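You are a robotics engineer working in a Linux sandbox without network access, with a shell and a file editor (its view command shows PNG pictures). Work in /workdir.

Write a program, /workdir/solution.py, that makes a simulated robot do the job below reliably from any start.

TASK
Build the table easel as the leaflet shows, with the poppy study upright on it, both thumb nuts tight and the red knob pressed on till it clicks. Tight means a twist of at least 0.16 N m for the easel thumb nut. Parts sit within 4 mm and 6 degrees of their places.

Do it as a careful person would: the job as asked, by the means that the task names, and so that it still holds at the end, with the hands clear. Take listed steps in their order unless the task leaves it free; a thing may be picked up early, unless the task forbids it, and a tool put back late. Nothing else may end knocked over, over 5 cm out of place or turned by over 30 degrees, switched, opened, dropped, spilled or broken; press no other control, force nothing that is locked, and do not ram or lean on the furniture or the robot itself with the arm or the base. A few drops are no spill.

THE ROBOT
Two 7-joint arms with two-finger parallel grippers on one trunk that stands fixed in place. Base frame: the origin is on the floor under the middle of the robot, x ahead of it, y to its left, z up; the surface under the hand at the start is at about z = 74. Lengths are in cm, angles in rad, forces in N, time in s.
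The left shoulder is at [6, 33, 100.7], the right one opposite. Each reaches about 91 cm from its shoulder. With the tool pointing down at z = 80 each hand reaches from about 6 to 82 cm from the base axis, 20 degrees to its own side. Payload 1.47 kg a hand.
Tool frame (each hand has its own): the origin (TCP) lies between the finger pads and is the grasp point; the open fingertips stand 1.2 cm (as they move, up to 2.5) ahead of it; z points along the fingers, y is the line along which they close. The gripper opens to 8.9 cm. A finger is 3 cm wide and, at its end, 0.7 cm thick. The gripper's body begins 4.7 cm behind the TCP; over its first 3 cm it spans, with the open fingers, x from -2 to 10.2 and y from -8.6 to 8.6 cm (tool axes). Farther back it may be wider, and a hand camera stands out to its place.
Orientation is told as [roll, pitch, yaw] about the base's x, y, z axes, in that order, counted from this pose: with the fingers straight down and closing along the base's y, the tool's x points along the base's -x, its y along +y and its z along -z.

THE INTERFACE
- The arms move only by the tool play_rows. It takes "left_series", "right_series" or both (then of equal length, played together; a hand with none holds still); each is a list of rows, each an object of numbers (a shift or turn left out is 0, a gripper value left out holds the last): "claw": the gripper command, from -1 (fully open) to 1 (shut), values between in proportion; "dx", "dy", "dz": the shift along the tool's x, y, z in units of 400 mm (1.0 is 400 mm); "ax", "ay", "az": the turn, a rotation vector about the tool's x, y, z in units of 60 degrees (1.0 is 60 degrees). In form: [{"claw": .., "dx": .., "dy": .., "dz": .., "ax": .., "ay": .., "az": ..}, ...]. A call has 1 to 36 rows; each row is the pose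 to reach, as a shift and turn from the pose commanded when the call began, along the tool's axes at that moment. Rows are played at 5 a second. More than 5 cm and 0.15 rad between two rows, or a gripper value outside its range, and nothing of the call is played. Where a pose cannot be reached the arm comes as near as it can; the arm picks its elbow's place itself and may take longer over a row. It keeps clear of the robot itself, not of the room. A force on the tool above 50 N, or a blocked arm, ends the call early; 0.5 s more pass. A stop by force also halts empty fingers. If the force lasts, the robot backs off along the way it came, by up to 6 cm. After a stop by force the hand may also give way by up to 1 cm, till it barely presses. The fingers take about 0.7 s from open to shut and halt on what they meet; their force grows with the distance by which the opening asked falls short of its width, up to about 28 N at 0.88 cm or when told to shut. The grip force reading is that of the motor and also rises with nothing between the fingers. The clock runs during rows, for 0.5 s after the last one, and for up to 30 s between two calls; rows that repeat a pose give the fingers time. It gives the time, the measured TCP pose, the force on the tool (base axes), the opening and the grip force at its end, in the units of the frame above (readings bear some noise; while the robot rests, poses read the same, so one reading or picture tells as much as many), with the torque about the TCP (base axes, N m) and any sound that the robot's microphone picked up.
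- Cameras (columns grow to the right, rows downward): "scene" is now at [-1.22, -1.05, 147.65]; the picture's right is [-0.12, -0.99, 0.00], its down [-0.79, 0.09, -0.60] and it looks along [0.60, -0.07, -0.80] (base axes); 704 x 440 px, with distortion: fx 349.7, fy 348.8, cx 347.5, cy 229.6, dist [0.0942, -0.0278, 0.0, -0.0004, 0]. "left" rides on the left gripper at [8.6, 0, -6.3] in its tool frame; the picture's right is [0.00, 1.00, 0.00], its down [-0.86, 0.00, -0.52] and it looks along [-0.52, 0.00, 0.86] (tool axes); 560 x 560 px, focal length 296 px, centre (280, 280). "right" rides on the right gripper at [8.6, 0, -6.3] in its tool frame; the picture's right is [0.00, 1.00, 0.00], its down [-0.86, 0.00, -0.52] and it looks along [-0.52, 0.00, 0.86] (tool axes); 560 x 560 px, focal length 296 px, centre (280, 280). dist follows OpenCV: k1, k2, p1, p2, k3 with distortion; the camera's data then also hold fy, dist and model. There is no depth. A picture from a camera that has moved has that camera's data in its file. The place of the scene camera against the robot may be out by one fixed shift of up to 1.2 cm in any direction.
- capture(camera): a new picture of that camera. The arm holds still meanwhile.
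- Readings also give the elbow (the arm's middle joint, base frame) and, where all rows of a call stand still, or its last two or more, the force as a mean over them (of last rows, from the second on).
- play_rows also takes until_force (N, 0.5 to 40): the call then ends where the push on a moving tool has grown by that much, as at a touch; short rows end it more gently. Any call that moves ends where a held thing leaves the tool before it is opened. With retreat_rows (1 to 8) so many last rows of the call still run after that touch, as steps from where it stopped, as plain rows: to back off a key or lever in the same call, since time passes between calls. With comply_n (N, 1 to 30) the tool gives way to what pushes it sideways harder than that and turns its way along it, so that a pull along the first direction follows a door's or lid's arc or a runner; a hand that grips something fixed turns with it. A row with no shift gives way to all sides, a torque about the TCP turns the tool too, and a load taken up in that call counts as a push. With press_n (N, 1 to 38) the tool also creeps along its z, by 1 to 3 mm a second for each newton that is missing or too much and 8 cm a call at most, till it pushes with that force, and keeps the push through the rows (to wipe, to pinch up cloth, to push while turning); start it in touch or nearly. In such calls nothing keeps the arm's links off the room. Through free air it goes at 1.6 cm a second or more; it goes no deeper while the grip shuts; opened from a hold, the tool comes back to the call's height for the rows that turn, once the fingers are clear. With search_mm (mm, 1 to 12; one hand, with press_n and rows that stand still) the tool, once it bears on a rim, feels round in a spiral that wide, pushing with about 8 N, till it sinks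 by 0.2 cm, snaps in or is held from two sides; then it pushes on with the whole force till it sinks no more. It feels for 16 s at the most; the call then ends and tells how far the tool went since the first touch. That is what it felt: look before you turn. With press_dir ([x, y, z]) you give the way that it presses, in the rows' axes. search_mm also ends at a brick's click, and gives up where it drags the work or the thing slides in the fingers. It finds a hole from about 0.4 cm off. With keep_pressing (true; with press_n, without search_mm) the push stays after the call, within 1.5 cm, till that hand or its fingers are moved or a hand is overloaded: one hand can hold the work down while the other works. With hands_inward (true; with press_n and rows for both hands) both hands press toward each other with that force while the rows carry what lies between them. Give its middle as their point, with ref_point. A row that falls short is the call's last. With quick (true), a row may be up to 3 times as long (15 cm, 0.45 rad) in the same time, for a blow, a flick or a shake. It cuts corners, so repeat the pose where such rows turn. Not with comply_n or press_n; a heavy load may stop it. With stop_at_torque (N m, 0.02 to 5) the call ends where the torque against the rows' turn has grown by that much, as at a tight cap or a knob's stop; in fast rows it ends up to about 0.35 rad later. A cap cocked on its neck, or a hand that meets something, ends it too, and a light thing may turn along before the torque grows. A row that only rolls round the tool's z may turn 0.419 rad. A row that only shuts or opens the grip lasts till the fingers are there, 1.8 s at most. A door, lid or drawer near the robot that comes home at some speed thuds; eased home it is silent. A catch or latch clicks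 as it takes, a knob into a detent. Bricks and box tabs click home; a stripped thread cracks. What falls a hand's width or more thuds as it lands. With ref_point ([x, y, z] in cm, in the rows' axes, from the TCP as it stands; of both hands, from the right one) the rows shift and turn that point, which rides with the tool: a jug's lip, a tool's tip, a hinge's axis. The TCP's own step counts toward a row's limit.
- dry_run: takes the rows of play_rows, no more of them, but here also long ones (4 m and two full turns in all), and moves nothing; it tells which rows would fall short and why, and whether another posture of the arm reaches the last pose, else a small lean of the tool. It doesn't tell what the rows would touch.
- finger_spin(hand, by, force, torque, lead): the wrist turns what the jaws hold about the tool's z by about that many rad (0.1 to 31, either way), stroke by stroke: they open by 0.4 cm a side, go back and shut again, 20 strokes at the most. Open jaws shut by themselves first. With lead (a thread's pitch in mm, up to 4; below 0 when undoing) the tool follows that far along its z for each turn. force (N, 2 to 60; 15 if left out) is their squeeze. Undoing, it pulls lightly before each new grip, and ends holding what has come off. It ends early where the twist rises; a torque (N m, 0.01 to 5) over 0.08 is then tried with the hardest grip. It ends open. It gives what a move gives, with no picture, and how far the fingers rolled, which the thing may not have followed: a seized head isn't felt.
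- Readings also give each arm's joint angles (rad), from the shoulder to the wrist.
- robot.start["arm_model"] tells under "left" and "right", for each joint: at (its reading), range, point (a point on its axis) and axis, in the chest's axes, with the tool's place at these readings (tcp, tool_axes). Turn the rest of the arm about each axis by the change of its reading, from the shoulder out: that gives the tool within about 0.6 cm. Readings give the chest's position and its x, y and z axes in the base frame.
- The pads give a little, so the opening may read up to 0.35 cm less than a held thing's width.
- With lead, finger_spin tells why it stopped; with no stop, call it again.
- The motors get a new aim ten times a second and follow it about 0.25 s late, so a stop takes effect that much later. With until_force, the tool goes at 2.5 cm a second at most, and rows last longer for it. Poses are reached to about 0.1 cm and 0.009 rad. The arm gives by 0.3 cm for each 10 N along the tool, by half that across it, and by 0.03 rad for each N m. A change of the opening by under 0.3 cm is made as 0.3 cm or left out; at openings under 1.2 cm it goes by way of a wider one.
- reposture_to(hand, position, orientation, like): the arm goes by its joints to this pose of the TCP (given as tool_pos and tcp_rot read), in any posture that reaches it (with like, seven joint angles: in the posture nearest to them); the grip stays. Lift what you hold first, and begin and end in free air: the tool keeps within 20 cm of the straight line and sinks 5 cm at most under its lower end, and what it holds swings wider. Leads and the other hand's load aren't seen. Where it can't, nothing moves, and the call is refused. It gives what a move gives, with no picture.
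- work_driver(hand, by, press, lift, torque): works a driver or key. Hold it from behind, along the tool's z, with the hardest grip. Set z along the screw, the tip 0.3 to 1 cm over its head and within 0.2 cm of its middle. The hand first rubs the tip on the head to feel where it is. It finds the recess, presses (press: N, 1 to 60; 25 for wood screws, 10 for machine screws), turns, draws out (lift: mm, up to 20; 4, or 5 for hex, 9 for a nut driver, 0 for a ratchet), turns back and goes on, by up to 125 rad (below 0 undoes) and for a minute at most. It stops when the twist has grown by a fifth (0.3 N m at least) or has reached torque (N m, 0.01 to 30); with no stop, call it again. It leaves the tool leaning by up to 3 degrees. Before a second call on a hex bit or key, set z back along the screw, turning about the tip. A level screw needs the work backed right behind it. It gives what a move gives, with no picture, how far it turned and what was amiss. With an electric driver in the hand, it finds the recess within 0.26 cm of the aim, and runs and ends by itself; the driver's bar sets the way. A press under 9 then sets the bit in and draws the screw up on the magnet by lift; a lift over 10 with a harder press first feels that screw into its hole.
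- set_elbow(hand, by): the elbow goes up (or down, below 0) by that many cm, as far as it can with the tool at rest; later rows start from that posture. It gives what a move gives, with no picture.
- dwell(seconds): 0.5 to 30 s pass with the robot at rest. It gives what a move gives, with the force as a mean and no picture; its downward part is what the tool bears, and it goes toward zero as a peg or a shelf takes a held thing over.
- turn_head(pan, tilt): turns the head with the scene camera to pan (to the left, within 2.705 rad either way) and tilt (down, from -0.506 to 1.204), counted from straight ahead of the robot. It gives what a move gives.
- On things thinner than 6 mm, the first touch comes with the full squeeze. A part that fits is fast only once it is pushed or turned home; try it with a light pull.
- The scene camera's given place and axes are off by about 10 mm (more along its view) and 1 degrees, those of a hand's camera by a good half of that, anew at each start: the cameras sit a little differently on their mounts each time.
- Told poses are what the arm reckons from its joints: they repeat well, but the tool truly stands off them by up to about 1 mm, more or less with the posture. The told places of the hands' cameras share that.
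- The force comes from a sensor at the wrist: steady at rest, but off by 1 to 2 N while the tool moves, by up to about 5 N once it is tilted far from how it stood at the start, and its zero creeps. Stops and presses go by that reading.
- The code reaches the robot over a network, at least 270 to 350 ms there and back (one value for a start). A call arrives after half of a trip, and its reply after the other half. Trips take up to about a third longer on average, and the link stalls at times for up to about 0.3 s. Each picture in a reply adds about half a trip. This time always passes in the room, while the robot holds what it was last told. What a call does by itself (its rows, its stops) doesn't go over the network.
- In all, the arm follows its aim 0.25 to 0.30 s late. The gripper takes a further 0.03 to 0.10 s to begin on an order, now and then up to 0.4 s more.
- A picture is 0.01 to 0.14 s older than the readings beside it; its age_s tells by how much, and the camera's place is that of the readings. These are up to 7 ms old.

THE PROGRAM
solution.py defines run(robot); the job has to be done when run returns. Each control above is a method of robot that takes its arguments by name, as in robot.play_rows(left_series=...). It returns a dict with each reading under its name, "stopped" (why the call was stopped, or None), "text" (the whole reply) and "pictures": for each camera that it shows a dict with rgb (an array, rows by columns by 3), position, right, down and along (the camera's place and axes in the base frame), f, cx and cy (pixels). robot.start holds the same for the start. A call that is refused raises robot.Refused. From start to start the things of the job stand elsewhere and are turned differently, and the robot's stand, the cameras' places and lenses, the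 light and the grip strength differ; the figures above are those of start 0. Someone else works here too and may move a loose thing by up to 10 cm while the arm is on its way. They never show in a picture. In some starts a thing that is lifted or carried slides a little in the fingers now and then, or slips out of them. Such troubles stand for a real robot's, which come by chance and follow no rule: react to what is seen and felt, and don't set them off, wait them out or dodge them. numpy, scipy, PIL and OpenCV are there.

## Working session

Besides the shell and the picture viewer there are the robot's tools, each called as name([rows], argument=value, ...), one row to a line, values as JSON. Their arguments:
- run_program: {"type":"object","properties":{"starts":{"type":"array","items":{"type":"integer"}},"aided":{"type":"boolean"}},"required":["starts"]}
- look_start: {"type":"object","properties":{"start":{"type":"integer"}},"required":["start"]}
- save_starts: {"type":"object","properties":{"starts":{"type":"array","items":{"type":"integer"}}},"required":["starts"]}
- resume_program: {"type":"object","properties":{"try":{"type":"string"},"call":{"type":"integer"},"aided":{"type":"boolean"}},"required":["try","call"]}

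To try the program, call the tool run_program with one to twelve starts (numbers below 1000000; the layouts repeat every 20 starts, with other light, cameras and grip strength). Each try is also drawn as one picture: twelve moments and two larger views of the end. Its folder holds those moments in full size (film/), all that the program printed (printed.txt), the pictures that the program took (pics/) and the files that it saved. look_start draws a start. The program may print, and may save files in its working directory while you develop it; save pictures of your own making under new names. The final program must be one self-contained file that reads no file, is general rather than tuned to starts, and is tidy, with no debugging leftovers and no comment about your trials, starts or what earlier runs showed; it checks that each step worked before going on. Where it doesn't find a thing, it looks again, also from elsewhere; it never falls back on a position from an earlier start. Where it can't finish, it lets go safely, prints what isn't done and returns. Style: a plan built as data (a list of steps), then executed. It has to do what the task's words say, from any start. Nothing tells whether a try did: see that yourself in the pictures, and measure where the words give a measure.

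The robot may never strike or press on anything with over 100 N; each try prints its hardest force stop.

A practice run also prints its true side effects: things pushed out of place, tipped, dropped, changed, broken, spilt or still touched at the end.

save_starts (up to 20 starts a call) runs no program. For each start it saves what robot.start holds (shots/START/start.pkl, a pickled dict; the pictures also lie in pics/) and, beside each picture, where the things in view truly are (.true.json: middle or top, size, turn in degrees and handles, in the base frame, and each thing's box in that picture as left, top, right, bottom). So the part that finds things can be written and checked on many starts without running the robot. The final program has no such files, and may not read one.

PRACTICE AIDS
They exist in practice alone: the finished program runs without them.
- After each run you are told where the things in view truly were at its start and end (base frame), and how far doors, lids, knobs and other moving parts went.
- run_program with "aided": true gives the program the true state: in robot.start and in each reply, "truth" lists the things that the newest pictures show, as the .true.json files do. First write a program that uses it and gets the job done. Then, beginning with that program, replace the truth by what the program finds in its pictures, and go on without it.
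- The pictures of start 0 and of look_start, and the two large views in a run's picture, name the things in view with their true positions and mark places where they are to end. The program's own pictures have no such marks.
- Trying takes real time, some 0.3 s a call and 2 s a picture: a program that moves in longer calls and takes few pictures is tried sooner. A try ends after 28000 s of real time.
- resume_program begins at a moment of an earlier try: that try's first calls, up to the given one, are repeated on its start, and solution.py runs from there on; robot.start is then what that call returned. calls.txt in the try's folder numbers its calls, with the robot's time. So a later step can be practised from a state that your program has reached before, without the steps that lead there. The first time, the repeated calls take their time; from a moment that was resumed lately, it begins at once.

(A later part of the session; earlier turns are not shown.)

```bash
cd /workdir; cat dev.py logger.py x1.py t4.py geo.py montage.py
```

```text
"""development helpers (not part of the solution)"""
import glob,pickle,json,sys,os,time
import numpy as np, cv2
from geo import load, loadpic
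def source(parts=None):
    return ''.join(open(f).read() for f in sorted(glob.glob('/workdir/src/[a-y]_*.py')) if parts is None or os.path.basename(f)[0] in parts)
def overlay(sightings,scale=2,crop=None,view=None,gamma=0.8):
    v=view or sightings[0].view
    im=cv2.resize(v.rgb[:,:,::-1],None,fx=scale,fy=scale,interpolation=cv2.INTER_CUBIC); im=(255*(im/255.)**gamma).astype(np.uint8).copy()
    allp=[]
    for s in sightings:
        if s.view is not v or not len(s): continue
        px,n,_=s.linearise([]); allp.append(px)
        for p,m,t in zip(px,s.miss,s.trust):
            c=(0,255,0) if abs(m)<1.2 and t>0.3 else (0,0,255)
            cv2.circle(im,tuple(np.round(((p+.5)*scale-.5)*16).astype(int)),14,c,-1,cv2.LINE_AA,4)
    if crop is True and allp:
        a=np.vstack(allp); lo=np.maximum(a.min(0)-15,0); hi=a.max(0)+15; crop=(lo[0],hi[0],lo[1],hi[1])
    if crop is not None and crop is not True:
        x0,x1,y0,y1=[int(k*scale) for k in crop]; im=im[y0:y1,x0:x1]
    return im
def tile(ims,out,width=2000,labels=None):
    rows=[];cur=[];w=0
    for k,i in enumerate(ims):
        if labels is not None:
            i=i.copy(); cv2.putText(i,str(labels[k]),(3,14),0,0.5,(0,0,0),3); cv2.putText(i,str(labels[k]),(3,14),0,0.5,(0,255,255),1)
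        if cur and w+i.shape[1]>width: rows.append(cur);cur=[];w=0
        cur.append(i);w+=i.shape[1]+3
    rows.append(cur); R=[]
    for r in rows:
        h=max(i.shape[0] for i in r); R.append(np.hstack([np.pad(i,((0,h-i.shape[0]+3),(0,3),(0,0))) for i in r]))
    w=max(r.shape[1] for r in R); cv2.imwrite(out,np.vstack([np.pad(r,((0,0),(0,w-r.shape[1]),(0,0))) for r in R]))
np.set_printoptions(precision=3,suppress=True,linewidth=200)
def log(d):
    f=open(d+'/log.pkl','rb'); o=[]
    while 1:
        try: o.append(pickle.load(f))
        except (EOFError,pickle.UnpicklingError): break
    files=sorted((g for g in glob.glob(d+'/pics/*.png') if int(os.path.basename(g).split('_')[0])>0),key=lambda g:int(os.path.basename(g).split('_')[0]))
    caps=[e for e in o if e[1]=='capture' and isinstance(e[3],dict)]
    for e,g in zip(caps,files): e[3]['file']=g
    return o
def picture(d,entry):
    n,name,k,o=entry; side=k['camera']; assert side in o['file']; p=dict(o['pictures'][side]); p['rgb']=cv2.imread(o['file'])[:,:,::-1].copy(); return p
import pickle, time, os
class Logged:
    """development only: records every call"""
    def __init__(s, robot):
        s.r = robot; s.start = robot.start; s.Refused = robot.Refused; s.n = 0; s.t = robot.start.get("time_s", 0); s.t0 = time.time()
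        s.f = open("log.pkl", "wb"); s.put("start", {}, robot.start)
    def put(s, name, k, o):
        if isinstance(o, dict):
            o = dict(o); o["pictures"] = {c: {a: b for a, b in p.items() if a != "rgb"} for c, p in (o.get("pictures") or {}).items()}
        pickle.dump((s.n, name, k, o), s.f); s.f.flush()
    def __getattr__(s, name):
        f = getattr(s.r, name)
        def g(**k):
            s.n += 1
            try: o = f(**k)
            except s.Refused as e:
                s.put(name, k, str(e)); raise
            s.t = o.get("time_s", s.t); s.put(name, k, o); return o
        return g
def at_camera(x, y, z, yaw, lean):
    T = pose((0,0,0), DOWN) @ turn(Z, yaw) @ turn(Y, lean)
    return shift(*(np.array([x, y, z]) - (T @ CAMERA)[:3, 3])) @ T
def run(robot):
    robot = Logged(robot)
    print(os.getcwd(), os.path.exists('/workdir/dev.py'), os.listdir('.'))
    L, R = Arm(robot, "left"), Arm(robot, "right")
    def go(A, T, shot=True):
        i, q = A.linkage.solve(T[None])
        if not len(i): print("no ik", T[:3,3]); return
        c = A.linkage.strain(q)[0] + 0.05 * abs(q - A.joints).sum(1)
        try: A.swing(T, q[c.argmin()])
        except Trouble as e: print(e); return
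        told = A.tool
        if shot:
            A.capture(); print(A.side, robot.t, q[c.argmin()].round(2), A.joints, to_twist(inv(T) @ told).round(3), to_twist(inv(told) @ A.tool).round(4))
    tr = robot.start["truth"]; tr = tr if isinstance(tr, list) else tr["things"]
    bx, by, _ = [t for t in tr if t["name"] == "easel base"][0]["centre"]
    go(L, at_camera(31, 14, 116, 0, 0.25))
    go(L, at_camera(44, 14, 116, PI / 2, 0.25))
    go(L, at_camera(60, 14, 116, PI, 0.544))
    go(L, at_camera(bx - 4, by, 104, PI, 0.544))
    go(L, at_camera(bx - 12, by + 14, 102, -1.0, 0.0))
    if bx < 60:
        L.move(L.aim @ shift(0.01))
        for d in ([0.1,0,0],[0.05,0,0],[0.03,0,0],[-0.03,0,0],[-0.05,0,0],[0,0.05,0],[0,-0.05,0],[0,0,0.6],[0,0,-0.6],[0,0,0]):
            before = L.tool; L.move(L.aim @ shift(*d)); print(d, to_twist(inv(before) @ L.tool).round(3), to_twist(inv(L.aim) @ L.tool).round(3), L.force, robot.t)
        print(robot.dry_run(left_series=[{"dz": 0.1}, {"dz": 0.2}, {"dx": -2.0}]))
    go(L, at_camera(30, 45, 112, 0, 0), False)
    go(R, at_camera(31, -30, 116, 0, 0.25))
    go(R, at_camera(44, -30, 116, -PI / 2, 0.25))
    go(R, at_camera(60, -30, 116, PI, 0.544))
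    go(R, at_camera(bx - 4, by, 104, PI, 0.544))
    go(R, at_camera(bx - 18, by - 6, 104, 0.4, 0.0))
    print("wall", time.time() - robot.t0, robot.t)
from dev import *
exec(source('abd'))
from t2 import grid,stack,TT
def base_shape():
    s=Shape()
    c=0.45
    s.prism([(-11.5+c,-8),(11.5-c,-8),(11.5-.13,-8+.13),(11.5,-8+c),(11.5,8-c),(11.5-.13,8-.13),(11.5-c,8),(-11.5+c,8),(-11.5+.13,8-.13),(-11.5,8-c),(-11.5,-8+c),(-11.5+.13,-8+.13)],'z',0,2.8).solid((-11.3,-7.8,0),(11.3,7.8,2.8))
    for x in(-7.5,7.5): s.window(x,2,2.8,.84,.84).window(x,5.05,2.8,.54,1.84)
    s.window(0,2,2.8,1.04,.54).ring(np.array([-7,-5,2.8]),Z,2.27,hole=True).ring(np.array([7,-5,2.8]),Z,1.87,hole=True)
    return s
def campose(p): return pose(p['position'],Rotation.from_matrix(np.stack([p['right'],p['down'],p['along']],1)).as_matrix())
al=np.array([-0.5175,0,0.8557]); MOUNT=pose((8.62,0,-6.28),np.stack([Y,np.cross(al,Y),al],1))
def hand(T): return Boxes.of(((-1.8,4.3,-5),(1.8,8,1.4)),((-1.8,-8,-5),(1.8,-4.3,1.4)),((-3,-6,-10),(3,6,-3.8))).at(T@inv(MOUNT))
if __name__=='__main__':
  B=base_shape()
  for side in('left','right'):
    cal=Guess(cm=.5,rad=.01); base=Guess(shift(49.6,-8.5,74)@turn(Z,np.radians(85.6)),(.1,.1,.03),(.001,.001,.01))
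    S=[];D=[]
    for f in sorted(glob.glob(f'runs/004_start12/pics/*_{side}.png'))[1:]:
        p=loadpic(f); C=campose(p); d=Guess(cm=.06,rad=.002); v=View(p,[C,d,cal],hand(C))
        s=Sighting(v,B,[base],v.hand)
        if len(s)>40: S.append(s);D.append(d)
    t=time.time()
    fit(S,[cal,base],[(cal,S)]); cal.doubt(.5,.01); base.doubt((.1,.1,.03),(.001,.001,.01))
    fit(S,[cal,base]+D); print(time.time()-t,to_twist(cal.T),np.sqrt(np.diag(cal.cov)),to_twist(base.T))
    for s,d in zip(S,D): print(len(s),round(support([s]),2),np.median(abs(s.miss)).round(2),to_twist(d.T))
    np.save(f'cal12{side}.npy',to_twist(cal.T))
    tile([overlay([s],1.2) for s in S[:6]],f'v/m{side}.png',2100)
import numpy as np, pickle, json, cv2
def load(s): return pickle.load(open(f'/workdir/shots/{s}/start.pkl','rb'))
def loadpic(path):
    j=json.load(open(path.replace('.png','.json')))
    p={k:(np.array(v) if isinstance(v,list) else v) for k,v in j.items()}
    p['rgb']=cv2.imread(path)[:,:,::-1].copy()
    return p
def ray(p,u,v):
    x=(u-p['cx'])/p['f']; y=(v-p['cy'])/p.get('fy',p['f'])
    if 'dist' in p:
        K=np.eye(3); x,y=cv2.undistortPoints(np.array([[[x,y]]],float),K,np.array(p['dist'],float))[0,0]
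    d=p['along']+x*p['right']+y*p['down']; return d/np.linalg.norm(d)
def hit(p,u,v,z):
    d=ray(p,u,v); return p['position']+d*(z-p['position'][2])/d[2]
def tri(obs):
    A=np.zeros((3,3));b=np.zeros(3)
    for p,u,v in obs:
        d=ray(p,u,v); M=np.eye(3)-np.outer(d,d); A+=M; b+=M@p['position']
    return np.linalg.solve(A,b)
import sys,cv2,numpy as np
def montage(files,out,cols,scale=1):
    ims=[cv2.imread(f) for f in files]
    ims=[cv2.resize(i,None,fx=scale,fy=scale,interpolation=cv2.INTER_CUBIC if scale>1 else cv2.INTER_AREA) for i in ims]
    h=max(i.shape[0] for i in ims); w=max(i.shape[1] for i in ims)
    rows=(len(ims)+cols-1)//cols
    M=np.zeros((rows*h,cols*w,3),np.uint8)
    for k,i in enumerate(ims):
        cv2.putText(i,files[k][-28:],(3,12),0,0.4,(0,255,255),1)
        M[(k//cols)*h:(k//cols)*h+i.shape[0],(k%cols)*w:(k%cols)*w+i.shape[1]]=i
    cv2.imwrite(out,M)
if __name__=='__main__':
    montage(sys.argv[4:],sys.argv[1],int(sys.argv[2]),float(sys.argv[3]))
```

View /workdir/start0/pics/000_scene.png

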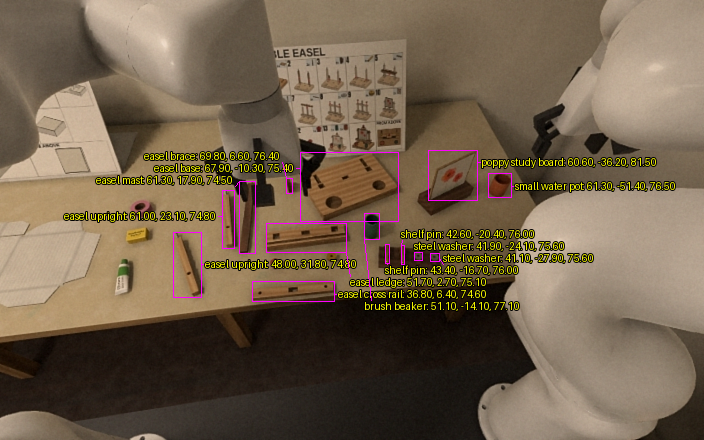

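```bash
cd /workdir; ls runs/006_start0 runs/006_start0/pics; python3 -c "
from dev import *
L=log('runs/006_start0')
for e in L[:3]:
    print(e[0],e[1],e[2] if e[1]!='start' else '')
print(json.dumps(L[0][3]['truth'],indent=None)[:5000])
"; cat t6.py; python3 montage.py v/m.png 4 0.85 $(ls runs/006_start0/pics/*left.png runs/006_start0/pics/*right.png | grep -v 000_)
```

```text
runs/006_start0:
calls.txt
film
film.png
log.pkl
pics
printed.txt
solution.py

runs/006_start0/pics:
000_left.json
000_left.png
000_right.json
000_right.png
000_scene.json
000_scene.png
002_left.json
002_left.png
005_left.json
005_left.png
007_left.json
007_left.png
010_left.json
010_left.png
012_left.json
012_left.png
018_right.json
018_right.png
021_right.json
021_right.png
023_right.json
023_right.png
026_right.json
026_right.png
029_right.json
029_right.png
0 start 
1 reposture_to {'hand': 'left', 'position': [37.79832821102735, 14.0, 107.78260786288317], 'orientation': [0.0, 0.2500000000000002, 0.0], 'like': [0.5942771642210612, -0.1787749147771604, -0.11725022043566999, 1.888233535267839, 0.09422776688654334, 1.6530036775651675, -2.6636267863493575]}
2 capture {'camera': 'left'}
[{"name": "easel base", "centre": [67.9, -10.3, 75.4], "size": [23.0, 16.0, 2.8], "yaw": -70.0, "tilt": 0, "foot_top_z": [74.0, 76.8]}, {"name": "easel upright", "centre": [48.0, 31.8, 74.8], "size": [1.6, 1.6, 19.7], "yaw": -68.0, "tilt": 90, "foot_top_z": [74.0, 75.6]}, {"name": "easel brace", "centre": [69.8, 6.6, 76.4], "size": [1.0, 4.0, 4.8], "yaw": -80.0, "tilt": 0, "foot_top_z": [74.0, 78.8]}, {"name": "shelf pin", "centre": [43.4, -16.7, 76.0], "size": [0.8, 5.2, 0.8], "yaw": -101.0, "tilt": 0, "foot_top_z": [75.6, 76.4]}, {"name": "steel washer", "centre": [41.9, -24.1, 75.6], "size": [2.0, 2.0, 0.3], "yaw":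 -101.0, "tilt": 0, "foot_top_z": [75.5, 75.8]}, {"name": "easel upright", "centre": [61.0, 23.1, 74.8], "size": [1.6, 1.6, 19.7], "yaw": -82.0, "tilt": 90, "foot_top_z": [74.0, 75.6]}, {"name": "easel brace", "centre": [76.5, 6.1, 76.4], "size": [1.0, 4.0, 4.8], "yaw": -105.0, "tilt": 0, "foot_top_z": [74.0, 78.8]}, {"name": "shelf pin", "centre": [42.6, -20.4, 76.0], "size": [0.8, 5.2, 0.8], "yaw": -101.0, "tilt": 0, "foot_top_z": [75.6, 76.4]}, {"name": "steel washer", "centre": [41.1, -27.9, 75.6], "size": [2.0, 2.0, 0.3], "yaw": -101.0, "tilt": 0, "foot_top_z": [75.5, 75.8]}, {"name": "easel ledge", "centre": [51.7, 2.7, 75.1], "size": [20.0, 5.1, 2.2], "yaw": -88.0, "tilt": 0, "foot_top_z": [74.0, 76.2]}, {"name": "easel mast", "centre": [61.3, 17.9, 74.5], "size": [2.0, 1.0, 24.4], "yaw": -92.0, "tilt": 90, "foot_top_z": [74.0, 75.0]}, {"name": "easel cross rail", "centre": [36.8, 6.4, 74.6], "size": [18.4, 2.4, 1.2], "yaw": 89.0, "tilt": 0, "foot_top_z": [74.0, 75.2]}, {"name": "poppy study board", "centre": [60.6, -36.2, 81.5], "size": [12.4, 0.5, 13.8], "yaw": -66.0, "tilt": 0, "foot_top_z": [74.6, 88.4]}, {"name": "top clamp", "centre": [82.8, 20.5, 74.9], "size": [5.2, 3.7, 1.8], "yaw": 176.0, "tilt": 0, "foot_top_z": [74.0, 75.8]}, {"name": "small water pot", "centre": [61.3, -51.4, 76.5], "size": [4.4, 4.4, 5.0], "yaw": 131.0, "tilt": 0, "foot_top_z": [74.0, 79.0]}, {"name": "brush beaker", "centre": [51.1, -14.1, 77.1], "size": [3.6, 3.6, 6.2], "yaw": 107.0, "tilt": 0, "foot_top_z": [74.0, 80.2]}]
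from dev import *
ims=[]
for s in range(20):
    p=load(s)['pictures']['scene']
    X,Y=np.meshgrid(np.arange(50,-90,-1/3.5),np.arange(115,5,-1/3.5)); X,Y=Y,X
    d=np.stack([X,Y,np.full_like(X,74)],-1)-p['position']
    c=np.stack([d@np.array(p[k]) for k in('right','down','along')],-1).reshape(-1,3)
    x=c[:,0]/c[:,2];y=c[:,1]/c[:,2];r2=x*x+y*y;k=p['dist'];f=1+k[0]*r2+k[1]*r2**2+k[4]*r2**3
    u=(p['f']*x*f+p['cx']).reshape(X.shape).astype('f4');v=(p['fy']*y*f+p['cy']).reshape(X.shape).astype('f4')
    im=cv2.remap(p['rgb'][:,:,::-1],u,v,cv2.INTER_CUBIC); im=(255*(im/255.)**.75).astype('u1')
    for g in range(20,120,20): cv2.line(im,(0,int((115-g)*3.5)),(8,int((115-g)*3.5)),(255,0,0),1); cv2.putText(im,str(g),(8,int((115-g)*3.5)+4),0,.35,(255,0,0))
    for g in range(-80,50,20): cv2.line(im,(int((50-g)*3.5),0),(int((50-g)*3.5),8),(255,0,0),1); cv2.putText(im,str(g),(int((50-g)*3.5)-8,18),0,.35,(255,0,0))
    a,b=[(int((50-y)*3.5),int((115-x)*3.5)) for x,y in((54+11.5,-6+8),(54-11.5,-6-8))]; cv2.rectangle(im,a,b,(0,255,0),1)
    ims.append(im)
tile(ims,'v/m.png',2000,labels=range(20))
```

View /workdir/v/m.png

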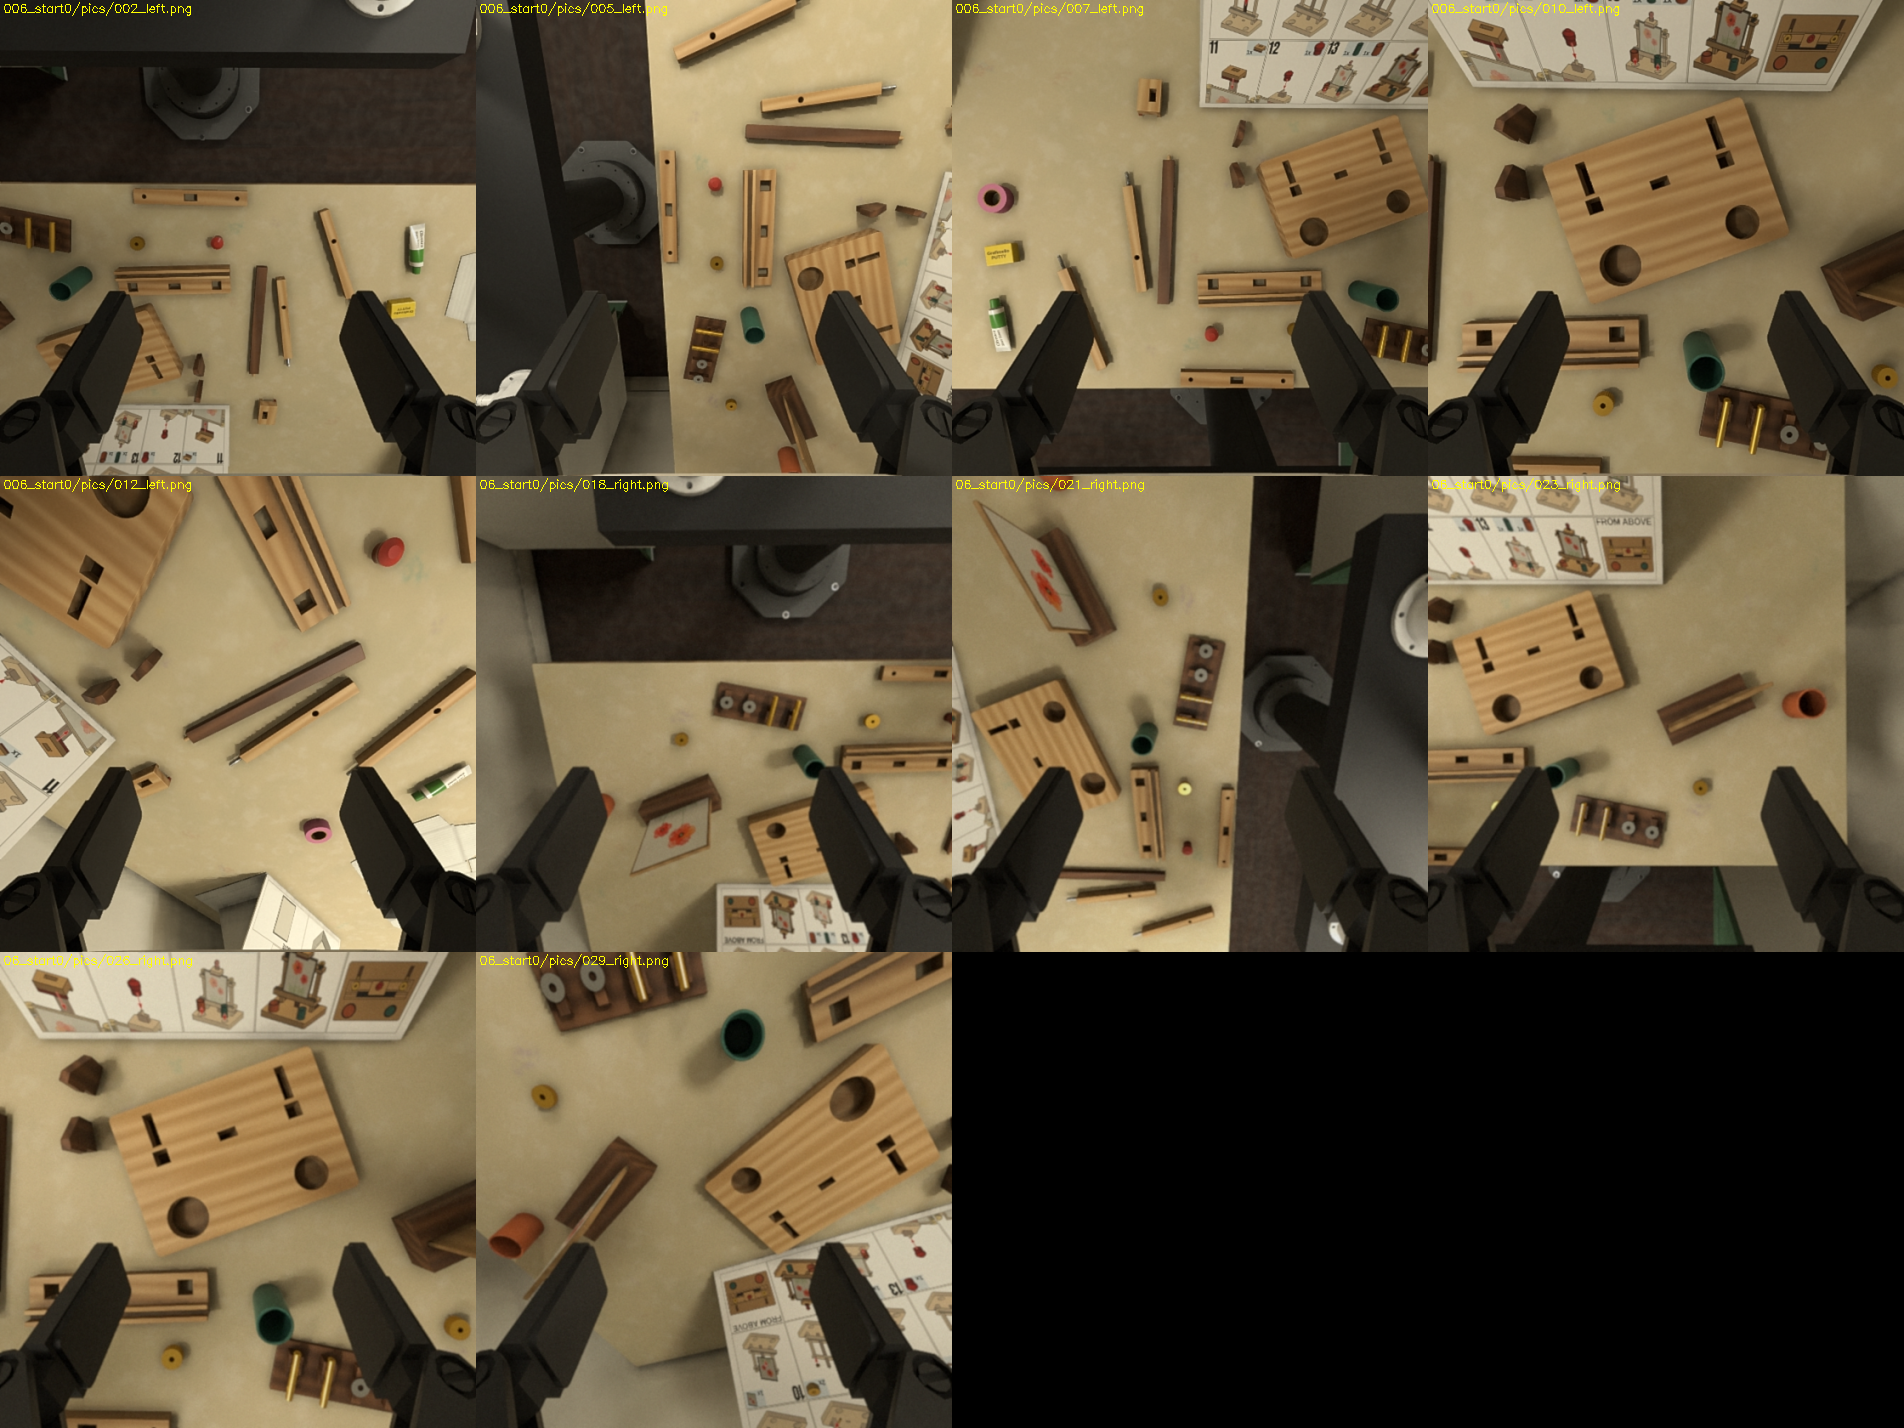

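```bash
cd /workdir; python3 montage.py v/m.png 4 0.85 $(for s in 0 1 2 3 4 5 6 7 8 9 14 16; do ls runs/006_start$s/pics/*left.png | sed -n 4p; done)
```

```text
(no output)
```

View /workdir/v/m.png

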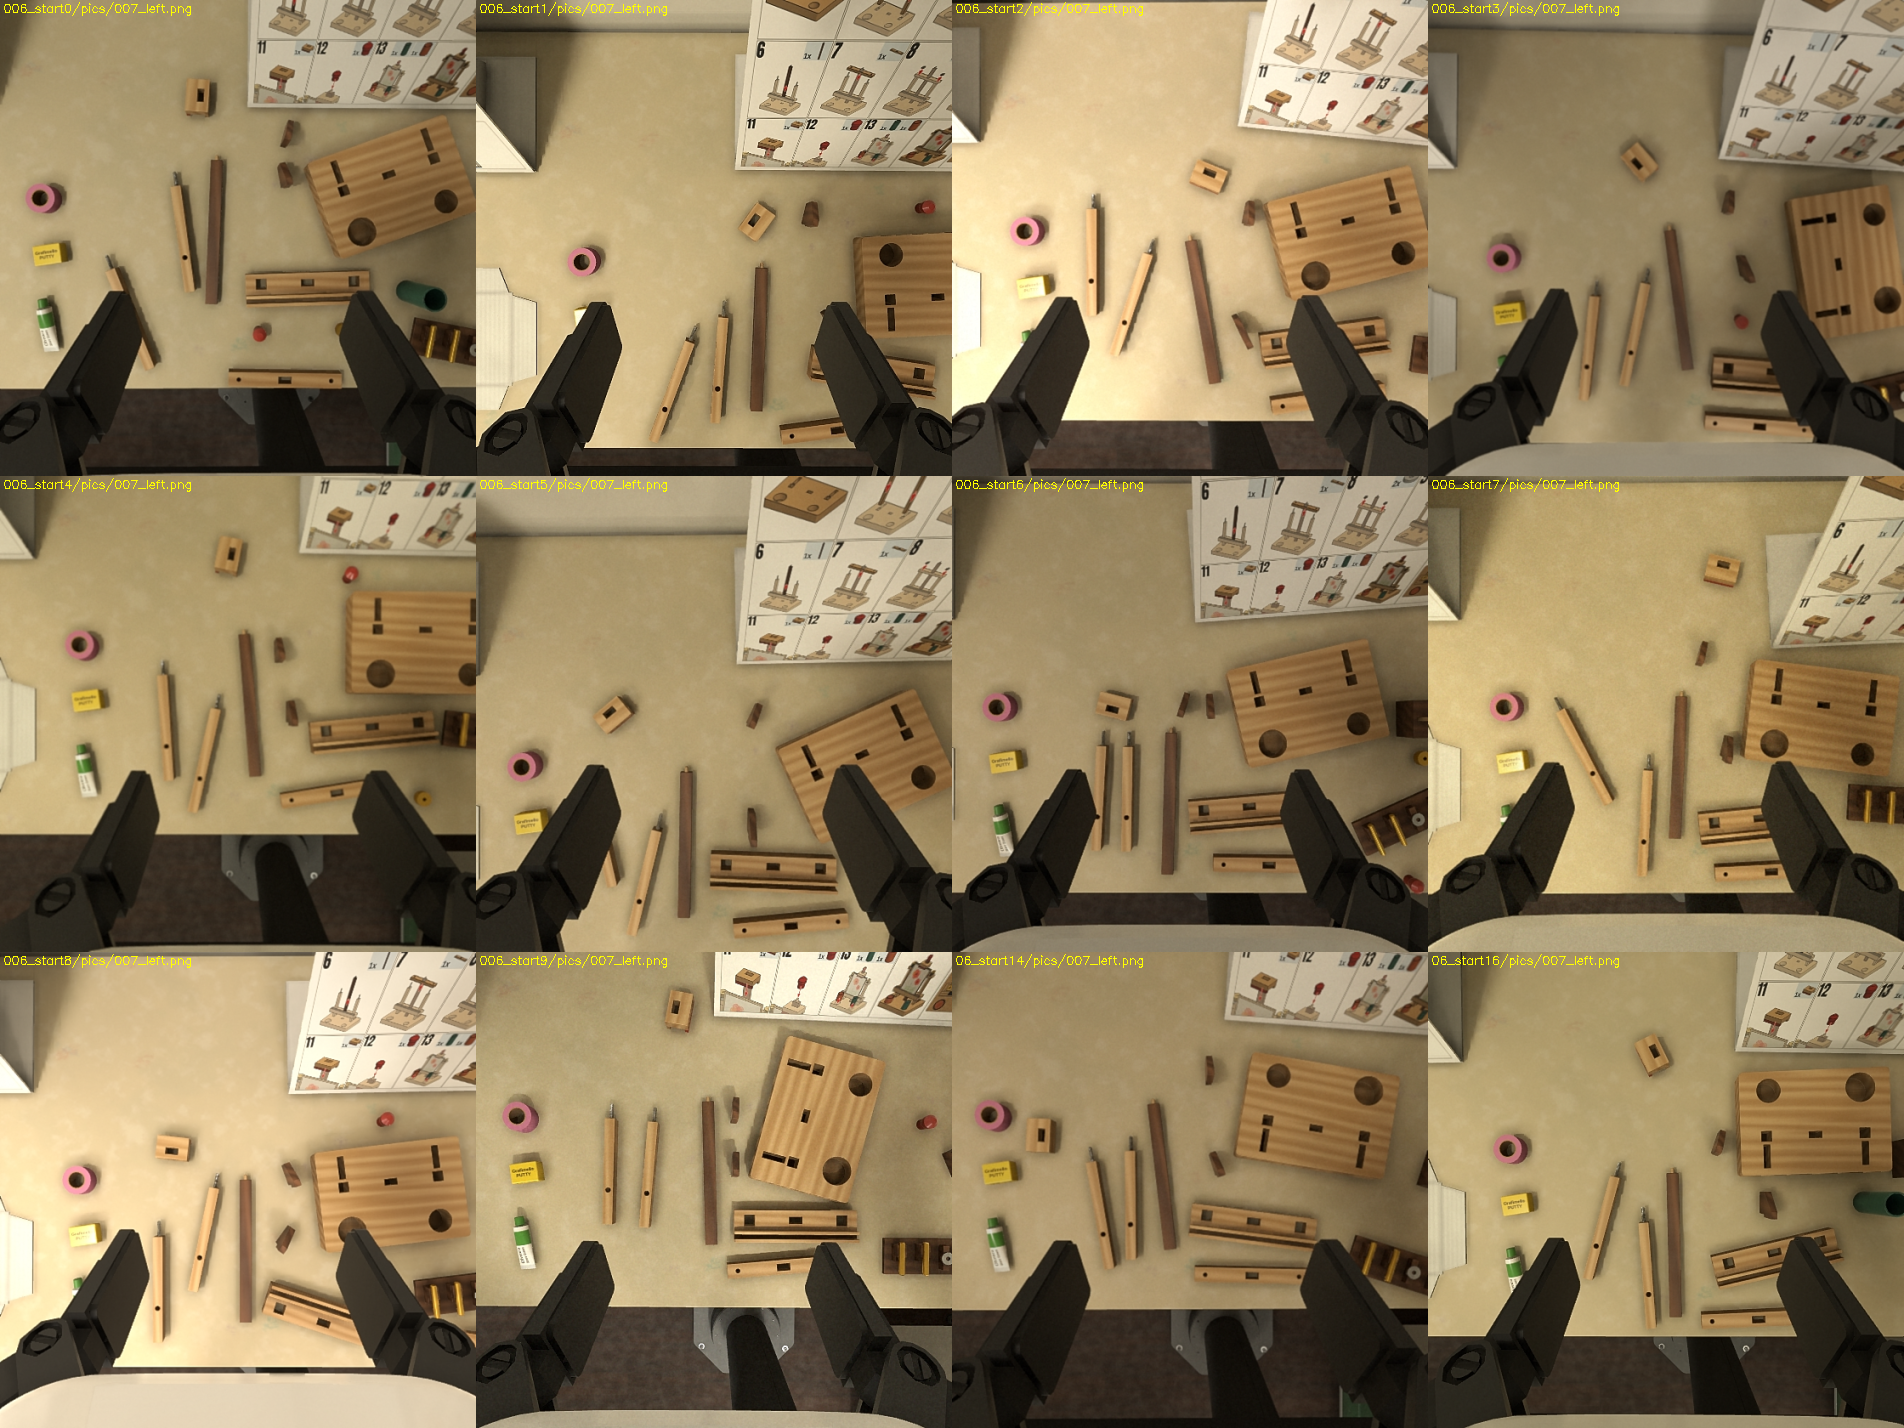

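```bash
cd /workdir; python3 - <<'E'
import re
s=open('src/b_shapes.py').read()
s=s.replace('''    def __init__(self, colour=None):
        self.colour = colour
''','''    def __init__(self):
''')
s=s.replace('''    def prism(self, outline, axis, lo, hi):''','''    def prism(self, outline, axis, lo, hi, ends=(True, True)):''')
s=s.replace('''            for level, face in ((lo, -w), (hi, w)):
''','''            for level, face in itertools.compress(((lo, -w), (hi, w)), ends):
''')
open('src/b_shapes.py','w').write(s)
E
cat > src/f_parts.py <<'E'
# ---------------------------------------------------------------------------- the parts

def base_shape():
    arc = [(11.5, 7.55), (11.37, 7.87), (11.05, 8.0)]
    half = arc + [(-x, y) for x, y in arc[::-1]]
    shape = Shape().prism(half + [(-x, -y) for x, y in half], "z", 0, 2.8, ends=(False, True))
    for x in (-7.5, 7.5):
        shape.window(x, 2, 2.8, 0.84, 0.84).window(x, 5.05, 2.8, 0.54, 1.84)
    shape.ring((-7, -5, 2.8), Z, 2.27, hole=True).ring((7, -5, 2.8), Z, 1.87, hole=True)
    return shape.window(0, 2, 2.8, 1.04, 0.54).solid((-11.5, -8, 0), (11.5, 8, 2.8))


def upright_shape():
    shape = Shape().block((-0.8, -0.8, 0), (0.8, 0.8, 17.3)).rod(0.27, 17.3, 19.7, ends=(False, True))
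    return shape.ring((0, -0.8, 5.6), -Y, 0.44, hole=True).ring((0, 0.8, 5.6), Y, 0.44, hole=True)


def brace_shape():
    outline = [(-1.55, 0), (2, 0), (2, 2.4), (-1, 4.8), (-2, 4.8), (-2, 2.05), (-1.55, 2.05)]
    shape = Shape().prism(outline, "x", -0.5, 0.5)
    shape.solid((-0.5, -1.55, 0), (0.5, 2, 2.4)).solid((-0.5, -2, 2.05), (0.5, -1, 4.8))
    slope = Boxes.of(((-0.5, 0, -1.8), (0.5, 3.84, 0))).at(shift(0, -1, 4.8) @ turn(X, -0.6747))
    shape.hull += slope
    shape.core += slope.grown(-0.04)
    return shape


def ledge_shape():
    outline = [(-2.55, 0), (2.55, 0), (2.55, 1.4), (-0.75, 1.4), (-0.75, 2.2), (-1.25, 2.2),
               (-1.25, 1.4), (-2.05, 1.4), (-2.05, 2.2), (-2.55, 2.2)]
    shape = Shape().prism(outline, "x", -10, 10).solid((-10, -2.55, 0), (10, 2.55, 1.4))
    shape.solid((-10, -2.55, 1.3), (10, -2.05, 2.2)).solid((-10, -1.25, 1.3), (10, -0.75, 2.2))
    for z, side in ((0, -1), (1.4, 1)):
        for x, half in ((-7.5, (0.88, 0.88)), (0, (1.09, 0.59)), (7.5, (0.88, 0.88))):
            shape.window(x, 0.95, z, *half, side)
    return shape


def rail_shape():
    shape = Shape().block((-9.2, -1.2, 0), (9.2, 1.2, 1.2))
    for z, side in ((0, -1), (1.2, 1)):
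        shape.window(0, 0, z, 1.09, 0.59, side)
        shape.ring((-7.5, 0, z), side * Z, 0.38, hole=True).ring((7.5, 0, z), side * Z, 0.38, hole=True)
    return shape


def clamp_shape():
    outline = [(-1.85, 0), (-1.3, 0), (-1.3, 0.6), (1.15, 0.6), (1.15, 0), (1.85, 0), (1.85, 1.8),
               (-1.85, 1.8)]
    shape = Shape().prism(outline, "x", -2.6, 2.6).solid((-2.6, -1.85, 0.6), (2.6, 1.85, 1.8))
    shape.solid((-2.6, -1.85, 0), (2.6, -1.3, 0.7)).solid((-2.6, 1.15, 0), (2.6, 1.85, 0.7))
    return shape.window(0, 0.5, 1.8, 1.06, 0.56).window(0, 0.5, 0.6, 1.06, 0.56, -1)


def disc_shape(radius, height, bore):
    shape = Shape().rod(radius, 0, height)
    return shape.ring((0, 0, 0), -Z, bore, hole=True).ring((0, 0, height), Z, bore, hole=True)


def cup_shape(radius, height, inner):
    return Shape().rod(radius, 0, height).ring((0, 0, height), Z, inner, hole=True)


def knob_shape():
    shape = Shape().rod(0.87, 0, 0.8, ends=(True, False)).rod(1.08, 1.2, 1.8, ends=(False, False))
    shape.ring((0, 0, 1.75), Z, 1.07, faces=((0.7, 0.7), (0, 1)))
    shape.ring((0, 0, 1.2), -Z, 1.05, faces=((0.6, 0.8), (0, 1)))
    return shape.solid((-0.55, -0.55, 0), (0.55, 0.55, 2.2))


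def tray_shape():
    shape = Shape().block((-7.4, -3, 0), (7.4, 3, 0.6))
    for x in (-5.7, -1.9):
        shape.solid((x - 0.7, -0.55, 0.6), (x + 0.7, 2.3, 1.6))
    for x in (1.9, 5.7):
        shape.block((x - 0.5, -2, 0.6), (x + 0.5, 2, 1.5))
    return shape


SHAPES = dict(
    base=base_shape(), upright=upright_shape(), brace=brace_shape(), ledge=ledge_shape(),
    rail=rail_shape(), clamp=clamp_shape(), knob=knob_shape(), tray=tray_shape(),
    mast=Shape().block((-1, -0.5, 0), (1, 0.5, 23.6)).rod(0.3, 23.6, 24.4, ends=(False, True)),
    pin=Shape().rod(0.4, -2.6, 2.6, axis=Y), washer=disc_shape(1.0, 0.3, 0.34),
    nut=disc_shape(1.18, 1.2, 0.32), pot=cup_shape(2.2, 5.0, 1.98), beaker=cup_shape(1.8, 6.2, 1.55),
    study=Shape().block((-6.2, -0.25, 0), (6.2, 0.25, 13.8)),
    stand=Shape().block((-7.2, -3, 0), (7.2, 3, 0.6)))


E
cat > d1.py <<'E'
from dev import *
exec(source('abcdef'))
STARTS=[0,1,2,3,4,5,6,7,8,9,14,16]
NAME={'easel base':'base','easel upright':'upright','easel brace':'brace','shelf pin':'pin','steel washer':'washer','easel ledge':'ledge','easel mast':'mast','easel cross rail':'rail','poppy study board':'study','top clamp':'clamp','small water pot':'pot','brush beaker':'beaker'}
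def truth_pose(t):
    n=NAME[t['name']]; x,y,z=t['centre']; T=shift(x,y,t['foot_top_z'][0])@turn(Z,np.radians(t['yaw']))
    if n=='upright': T=T@shift(0,-9.85,.8)@turn(X,-PI/2)
    if n=='mast': T=T@shift(0,-12.2,.5)@turn(X,-PI/2)
    if n=='pin': T=T@shift(0,0,.4)
    return n,T
def views_of(d,mounts):
    L=log(d); V=[]
    for e in L:
        if e[1]=='capture':
            p=picture(d,e); C=pose(p['position'],Rotation.from_matrix(np.column_stack([p[k] for k in('right','down','along')])).as_matrix())
            v=View(p,[C,Guess(cm=.05,rad=.002),mounts[e[2]['camera']]],hand_boxes(8.9)[:-3].grown(.12).at(C@inv(CAMERA))); v.side=e[2]['camera']; V.append(v)
    tr=L[0][3]['truth']; allt={}
    for e in L:
        if isinstance(e[3],dict):
            for t in e[3].get('truth',[]) or []:
                if t['name'] in NAME: allt[(t['name'],tuple(t['centre']))]=t
    return V,list(allt.values()),L
def calibrated(s):
    M={k:Guess(cm=.5,rad=.01) for k in('left','right')}
    V,tr,L=views_of(f'runs/006_start{s}',M)
    things=[(n,Guess(T).doubt((.1,.1,.02),(.001,.001,.01),np.eye(3))) for n,T in map(truth_pose,tr)]
    B=[g for n,g in things if n=='base'][0]
    S=[Sighting(v,SHAPES['base'],[B],v.hand) for v in V]
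    fit(S,[B,*M.values()],[(M[k],[x for x in S if x.view.side==k]) for k in M])
    return V,things,M
if __name__=='__main__':
  out={}
  for s in STARTS:
    t0=time.time(); V,things,M=calibrated(s)
    for m in M.values(): m.doubt(.1,.004)
    S={}
    for k,(n,g) in enumerate(things):
        others=Boxes.join(SHAPES[m].core.at(h.T) for m,h in things if h is not g)
        S[k]=[Sighting(v,SHAPES[n],[g],v.hand+others) for v in V]
    fit(sum(S.values(),[]),[g for n,g in things]+list(M.values()))
    print(s,len(V),' '.join(f'{n}:{support(S[k]):.2f}' for k,(n,g) in enumerate(things)),[to_twist(m.T)[:3].round(2) for m in M.values()],round(time.time()-t0,1))
    out[s]=({k:m.T for k,m in M.items()},[(n,g.T) for n,g in things])
    if s in(2,4): tile([overlay([x for k in S for x in S[k]],1.7,view=V[i]) for i in(3,6)],f'v/m{s//2}.png')
  pickle.dump(out,open('cal006.pkl','wb'))
E
python3 d1.py
```

```text
0 10 base:0.96 upright:0.91 brace:0.79 pin:0.59 washer:0.85 upright:0.83 brace:0.75 pin:0.54 washer:0.95 ledge:0.93 mast:0.88 rail:0.90 study:0.75 clamp:0.87 pot:0.73 beaker:0.74 [array([-0.18,  0.15,  0.05]), array([0.35, 0.36, 0.23])] 0.7
1 10 base:1.00 upright:0.89 brace:0.89 pin:0.62 washer:0.96 upright:0.96 brace:0.91 pin:0.64 washer:0.95 ledge:0.97 mast:0.94 rail:0.98 study:0.75 clamp:0.98 pot:0.75 beaker:0.72 [array([-0.23, -0.36, -0.13]), array([-0.  ,  0.08,  1.03])] 0.7
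2 10 base:0.98 upright:0.87 brace:0.86 pin:0.67 washer:0.98 upright:0.86 brace:0.88 pin:0.65 washer:0.95 ledge:0.99 mast:0.92 rail:0.93 study:0.57 clamp:0.92 pot:0.62 beaker:0.68 [array([0.16, 0.06, 0.02]), array([-0.41, -0.41,  1.8 ])] 0.7
3 9 base:0.99 upright:0.90 brace:0.85 pin:0.85 washer:0.98 upright:0.89 brace:0.87 pin:0.83 washer:0.98 ledge:0.94 mast:0.98 rail:0.95 study:0.61 clamp:0.96 pot:0.72 beaker:0.82 [array([-0.44, -0.02, -0.78]), array([ 0.13, -0.13, -0.83])] 0.6
4 10 base:0.95 upright:0.84 brace:0.79 pin:0.69 washer:0.97 upright:0.85 brace:0.79 pin:0.74 washer:0.94 ledge:0.96 mast:0.88 rail:0.96 study:0.62 clamp:0.90 pot:0.70 beaker:0.75 [array([-0.89, -0.1 , -0.23]), array([ 0.48,  0.45, -0.14])] 0.7
5 9 base:1.00 upright:0.96 brace:0.92 pin:0.57 washer:0.94 upright:0.89 brace:0.91 pin:0.57 washer:0.96 ledge:0.95 mast:0.96 rail:0.96 study:0.65 clamp:0.96 pot:0.77 beaker:0.86 [array([-0.19,  0.36,  0.3 ]), array([0.28, 0.27, 0.42])] 0.7
6 10 base:1.00 upright:0.95 brace:0.90 pin:0.53 washer:0.95 upright:0.83 brace:0.86 pin:0.52 washer:0.92 ledge:0.99 mast:0.92 rail:0.96 study:0.67 clamp:0.96 pot:0.71 beaker:0.81 [array([ 0.09, -0.08, -0.77]), array([ 0.71, -0.45, -0.25])] 0.7
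7 10 base:1.00 upright:0.92 brace:0.91 pin:0.74 washer:1.00 upright:0.96 brace:0.88 pin:0.69 washer:0.97 ledge:0.98 mast:0.94 rail:0.97 study:0.66 clamp:0.87 pot:0.75 beaker:0.78 [array([ 0.01,  0.27, -0.64]), array([ 0.52, -0.25, -0.64])] 0.8
8 10 base:0.98 upright:0.98 brace:0.88 pin:0.70 washer:0.99 upright:0.90 brace:0.86 pin:0.70 washer:1.00 ledge:0.99 mast:0.91 rail:0.92 study:0.69 clamp:0.94 pot:0.74 beaker:0.77 [array([-0.14,  0.72, -0.67]), array([-0.  ,  0.39, -0.08])] 0.7
9 10 base:0.96 upright:0.96 brace:0.84 pin:0.81 washer:0.94 upright:0.92 brace:0.84 pin:0.69 washer:0.94 ledge:0.95 mast:0.92 rail:0.97 study:0.68 clamp:0.76 pot:0.73 beaker:0.81 [array([ 0.27,  0.07, -0.34]), array([ 0.6 , -0.47,  0.42])] 0.7
14 10 base:1.00 upright:0.95 brace:0.89 pin:0.75 washer:0.95 upright:0.87 brace:0.87 pin:0.72 washer:0.95 ledge:0.98 mast:0.98 rail:1.00 study:0.67 clamp:0.98 pot:0.71 beaker:0.78 [array([-0.22,  0.38,  0.76]), array([-0.57,  0.23,  1.06])] 0.7
16 10 base:1.00 upright:0.91 brace:0.89 pin:0.75 washer:0.95 upright:0.92 brace:0.92 pin:0.78 washer:0.90 ledge:0.99 mast:0.98 rail:0.98 study:0.67 clamp:0.97 pot:0.85 beaker:0.84 [array([-0.34,  0.28,  0.05]), array([ 0.13,  0.35, -1.44])] 0.7
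```

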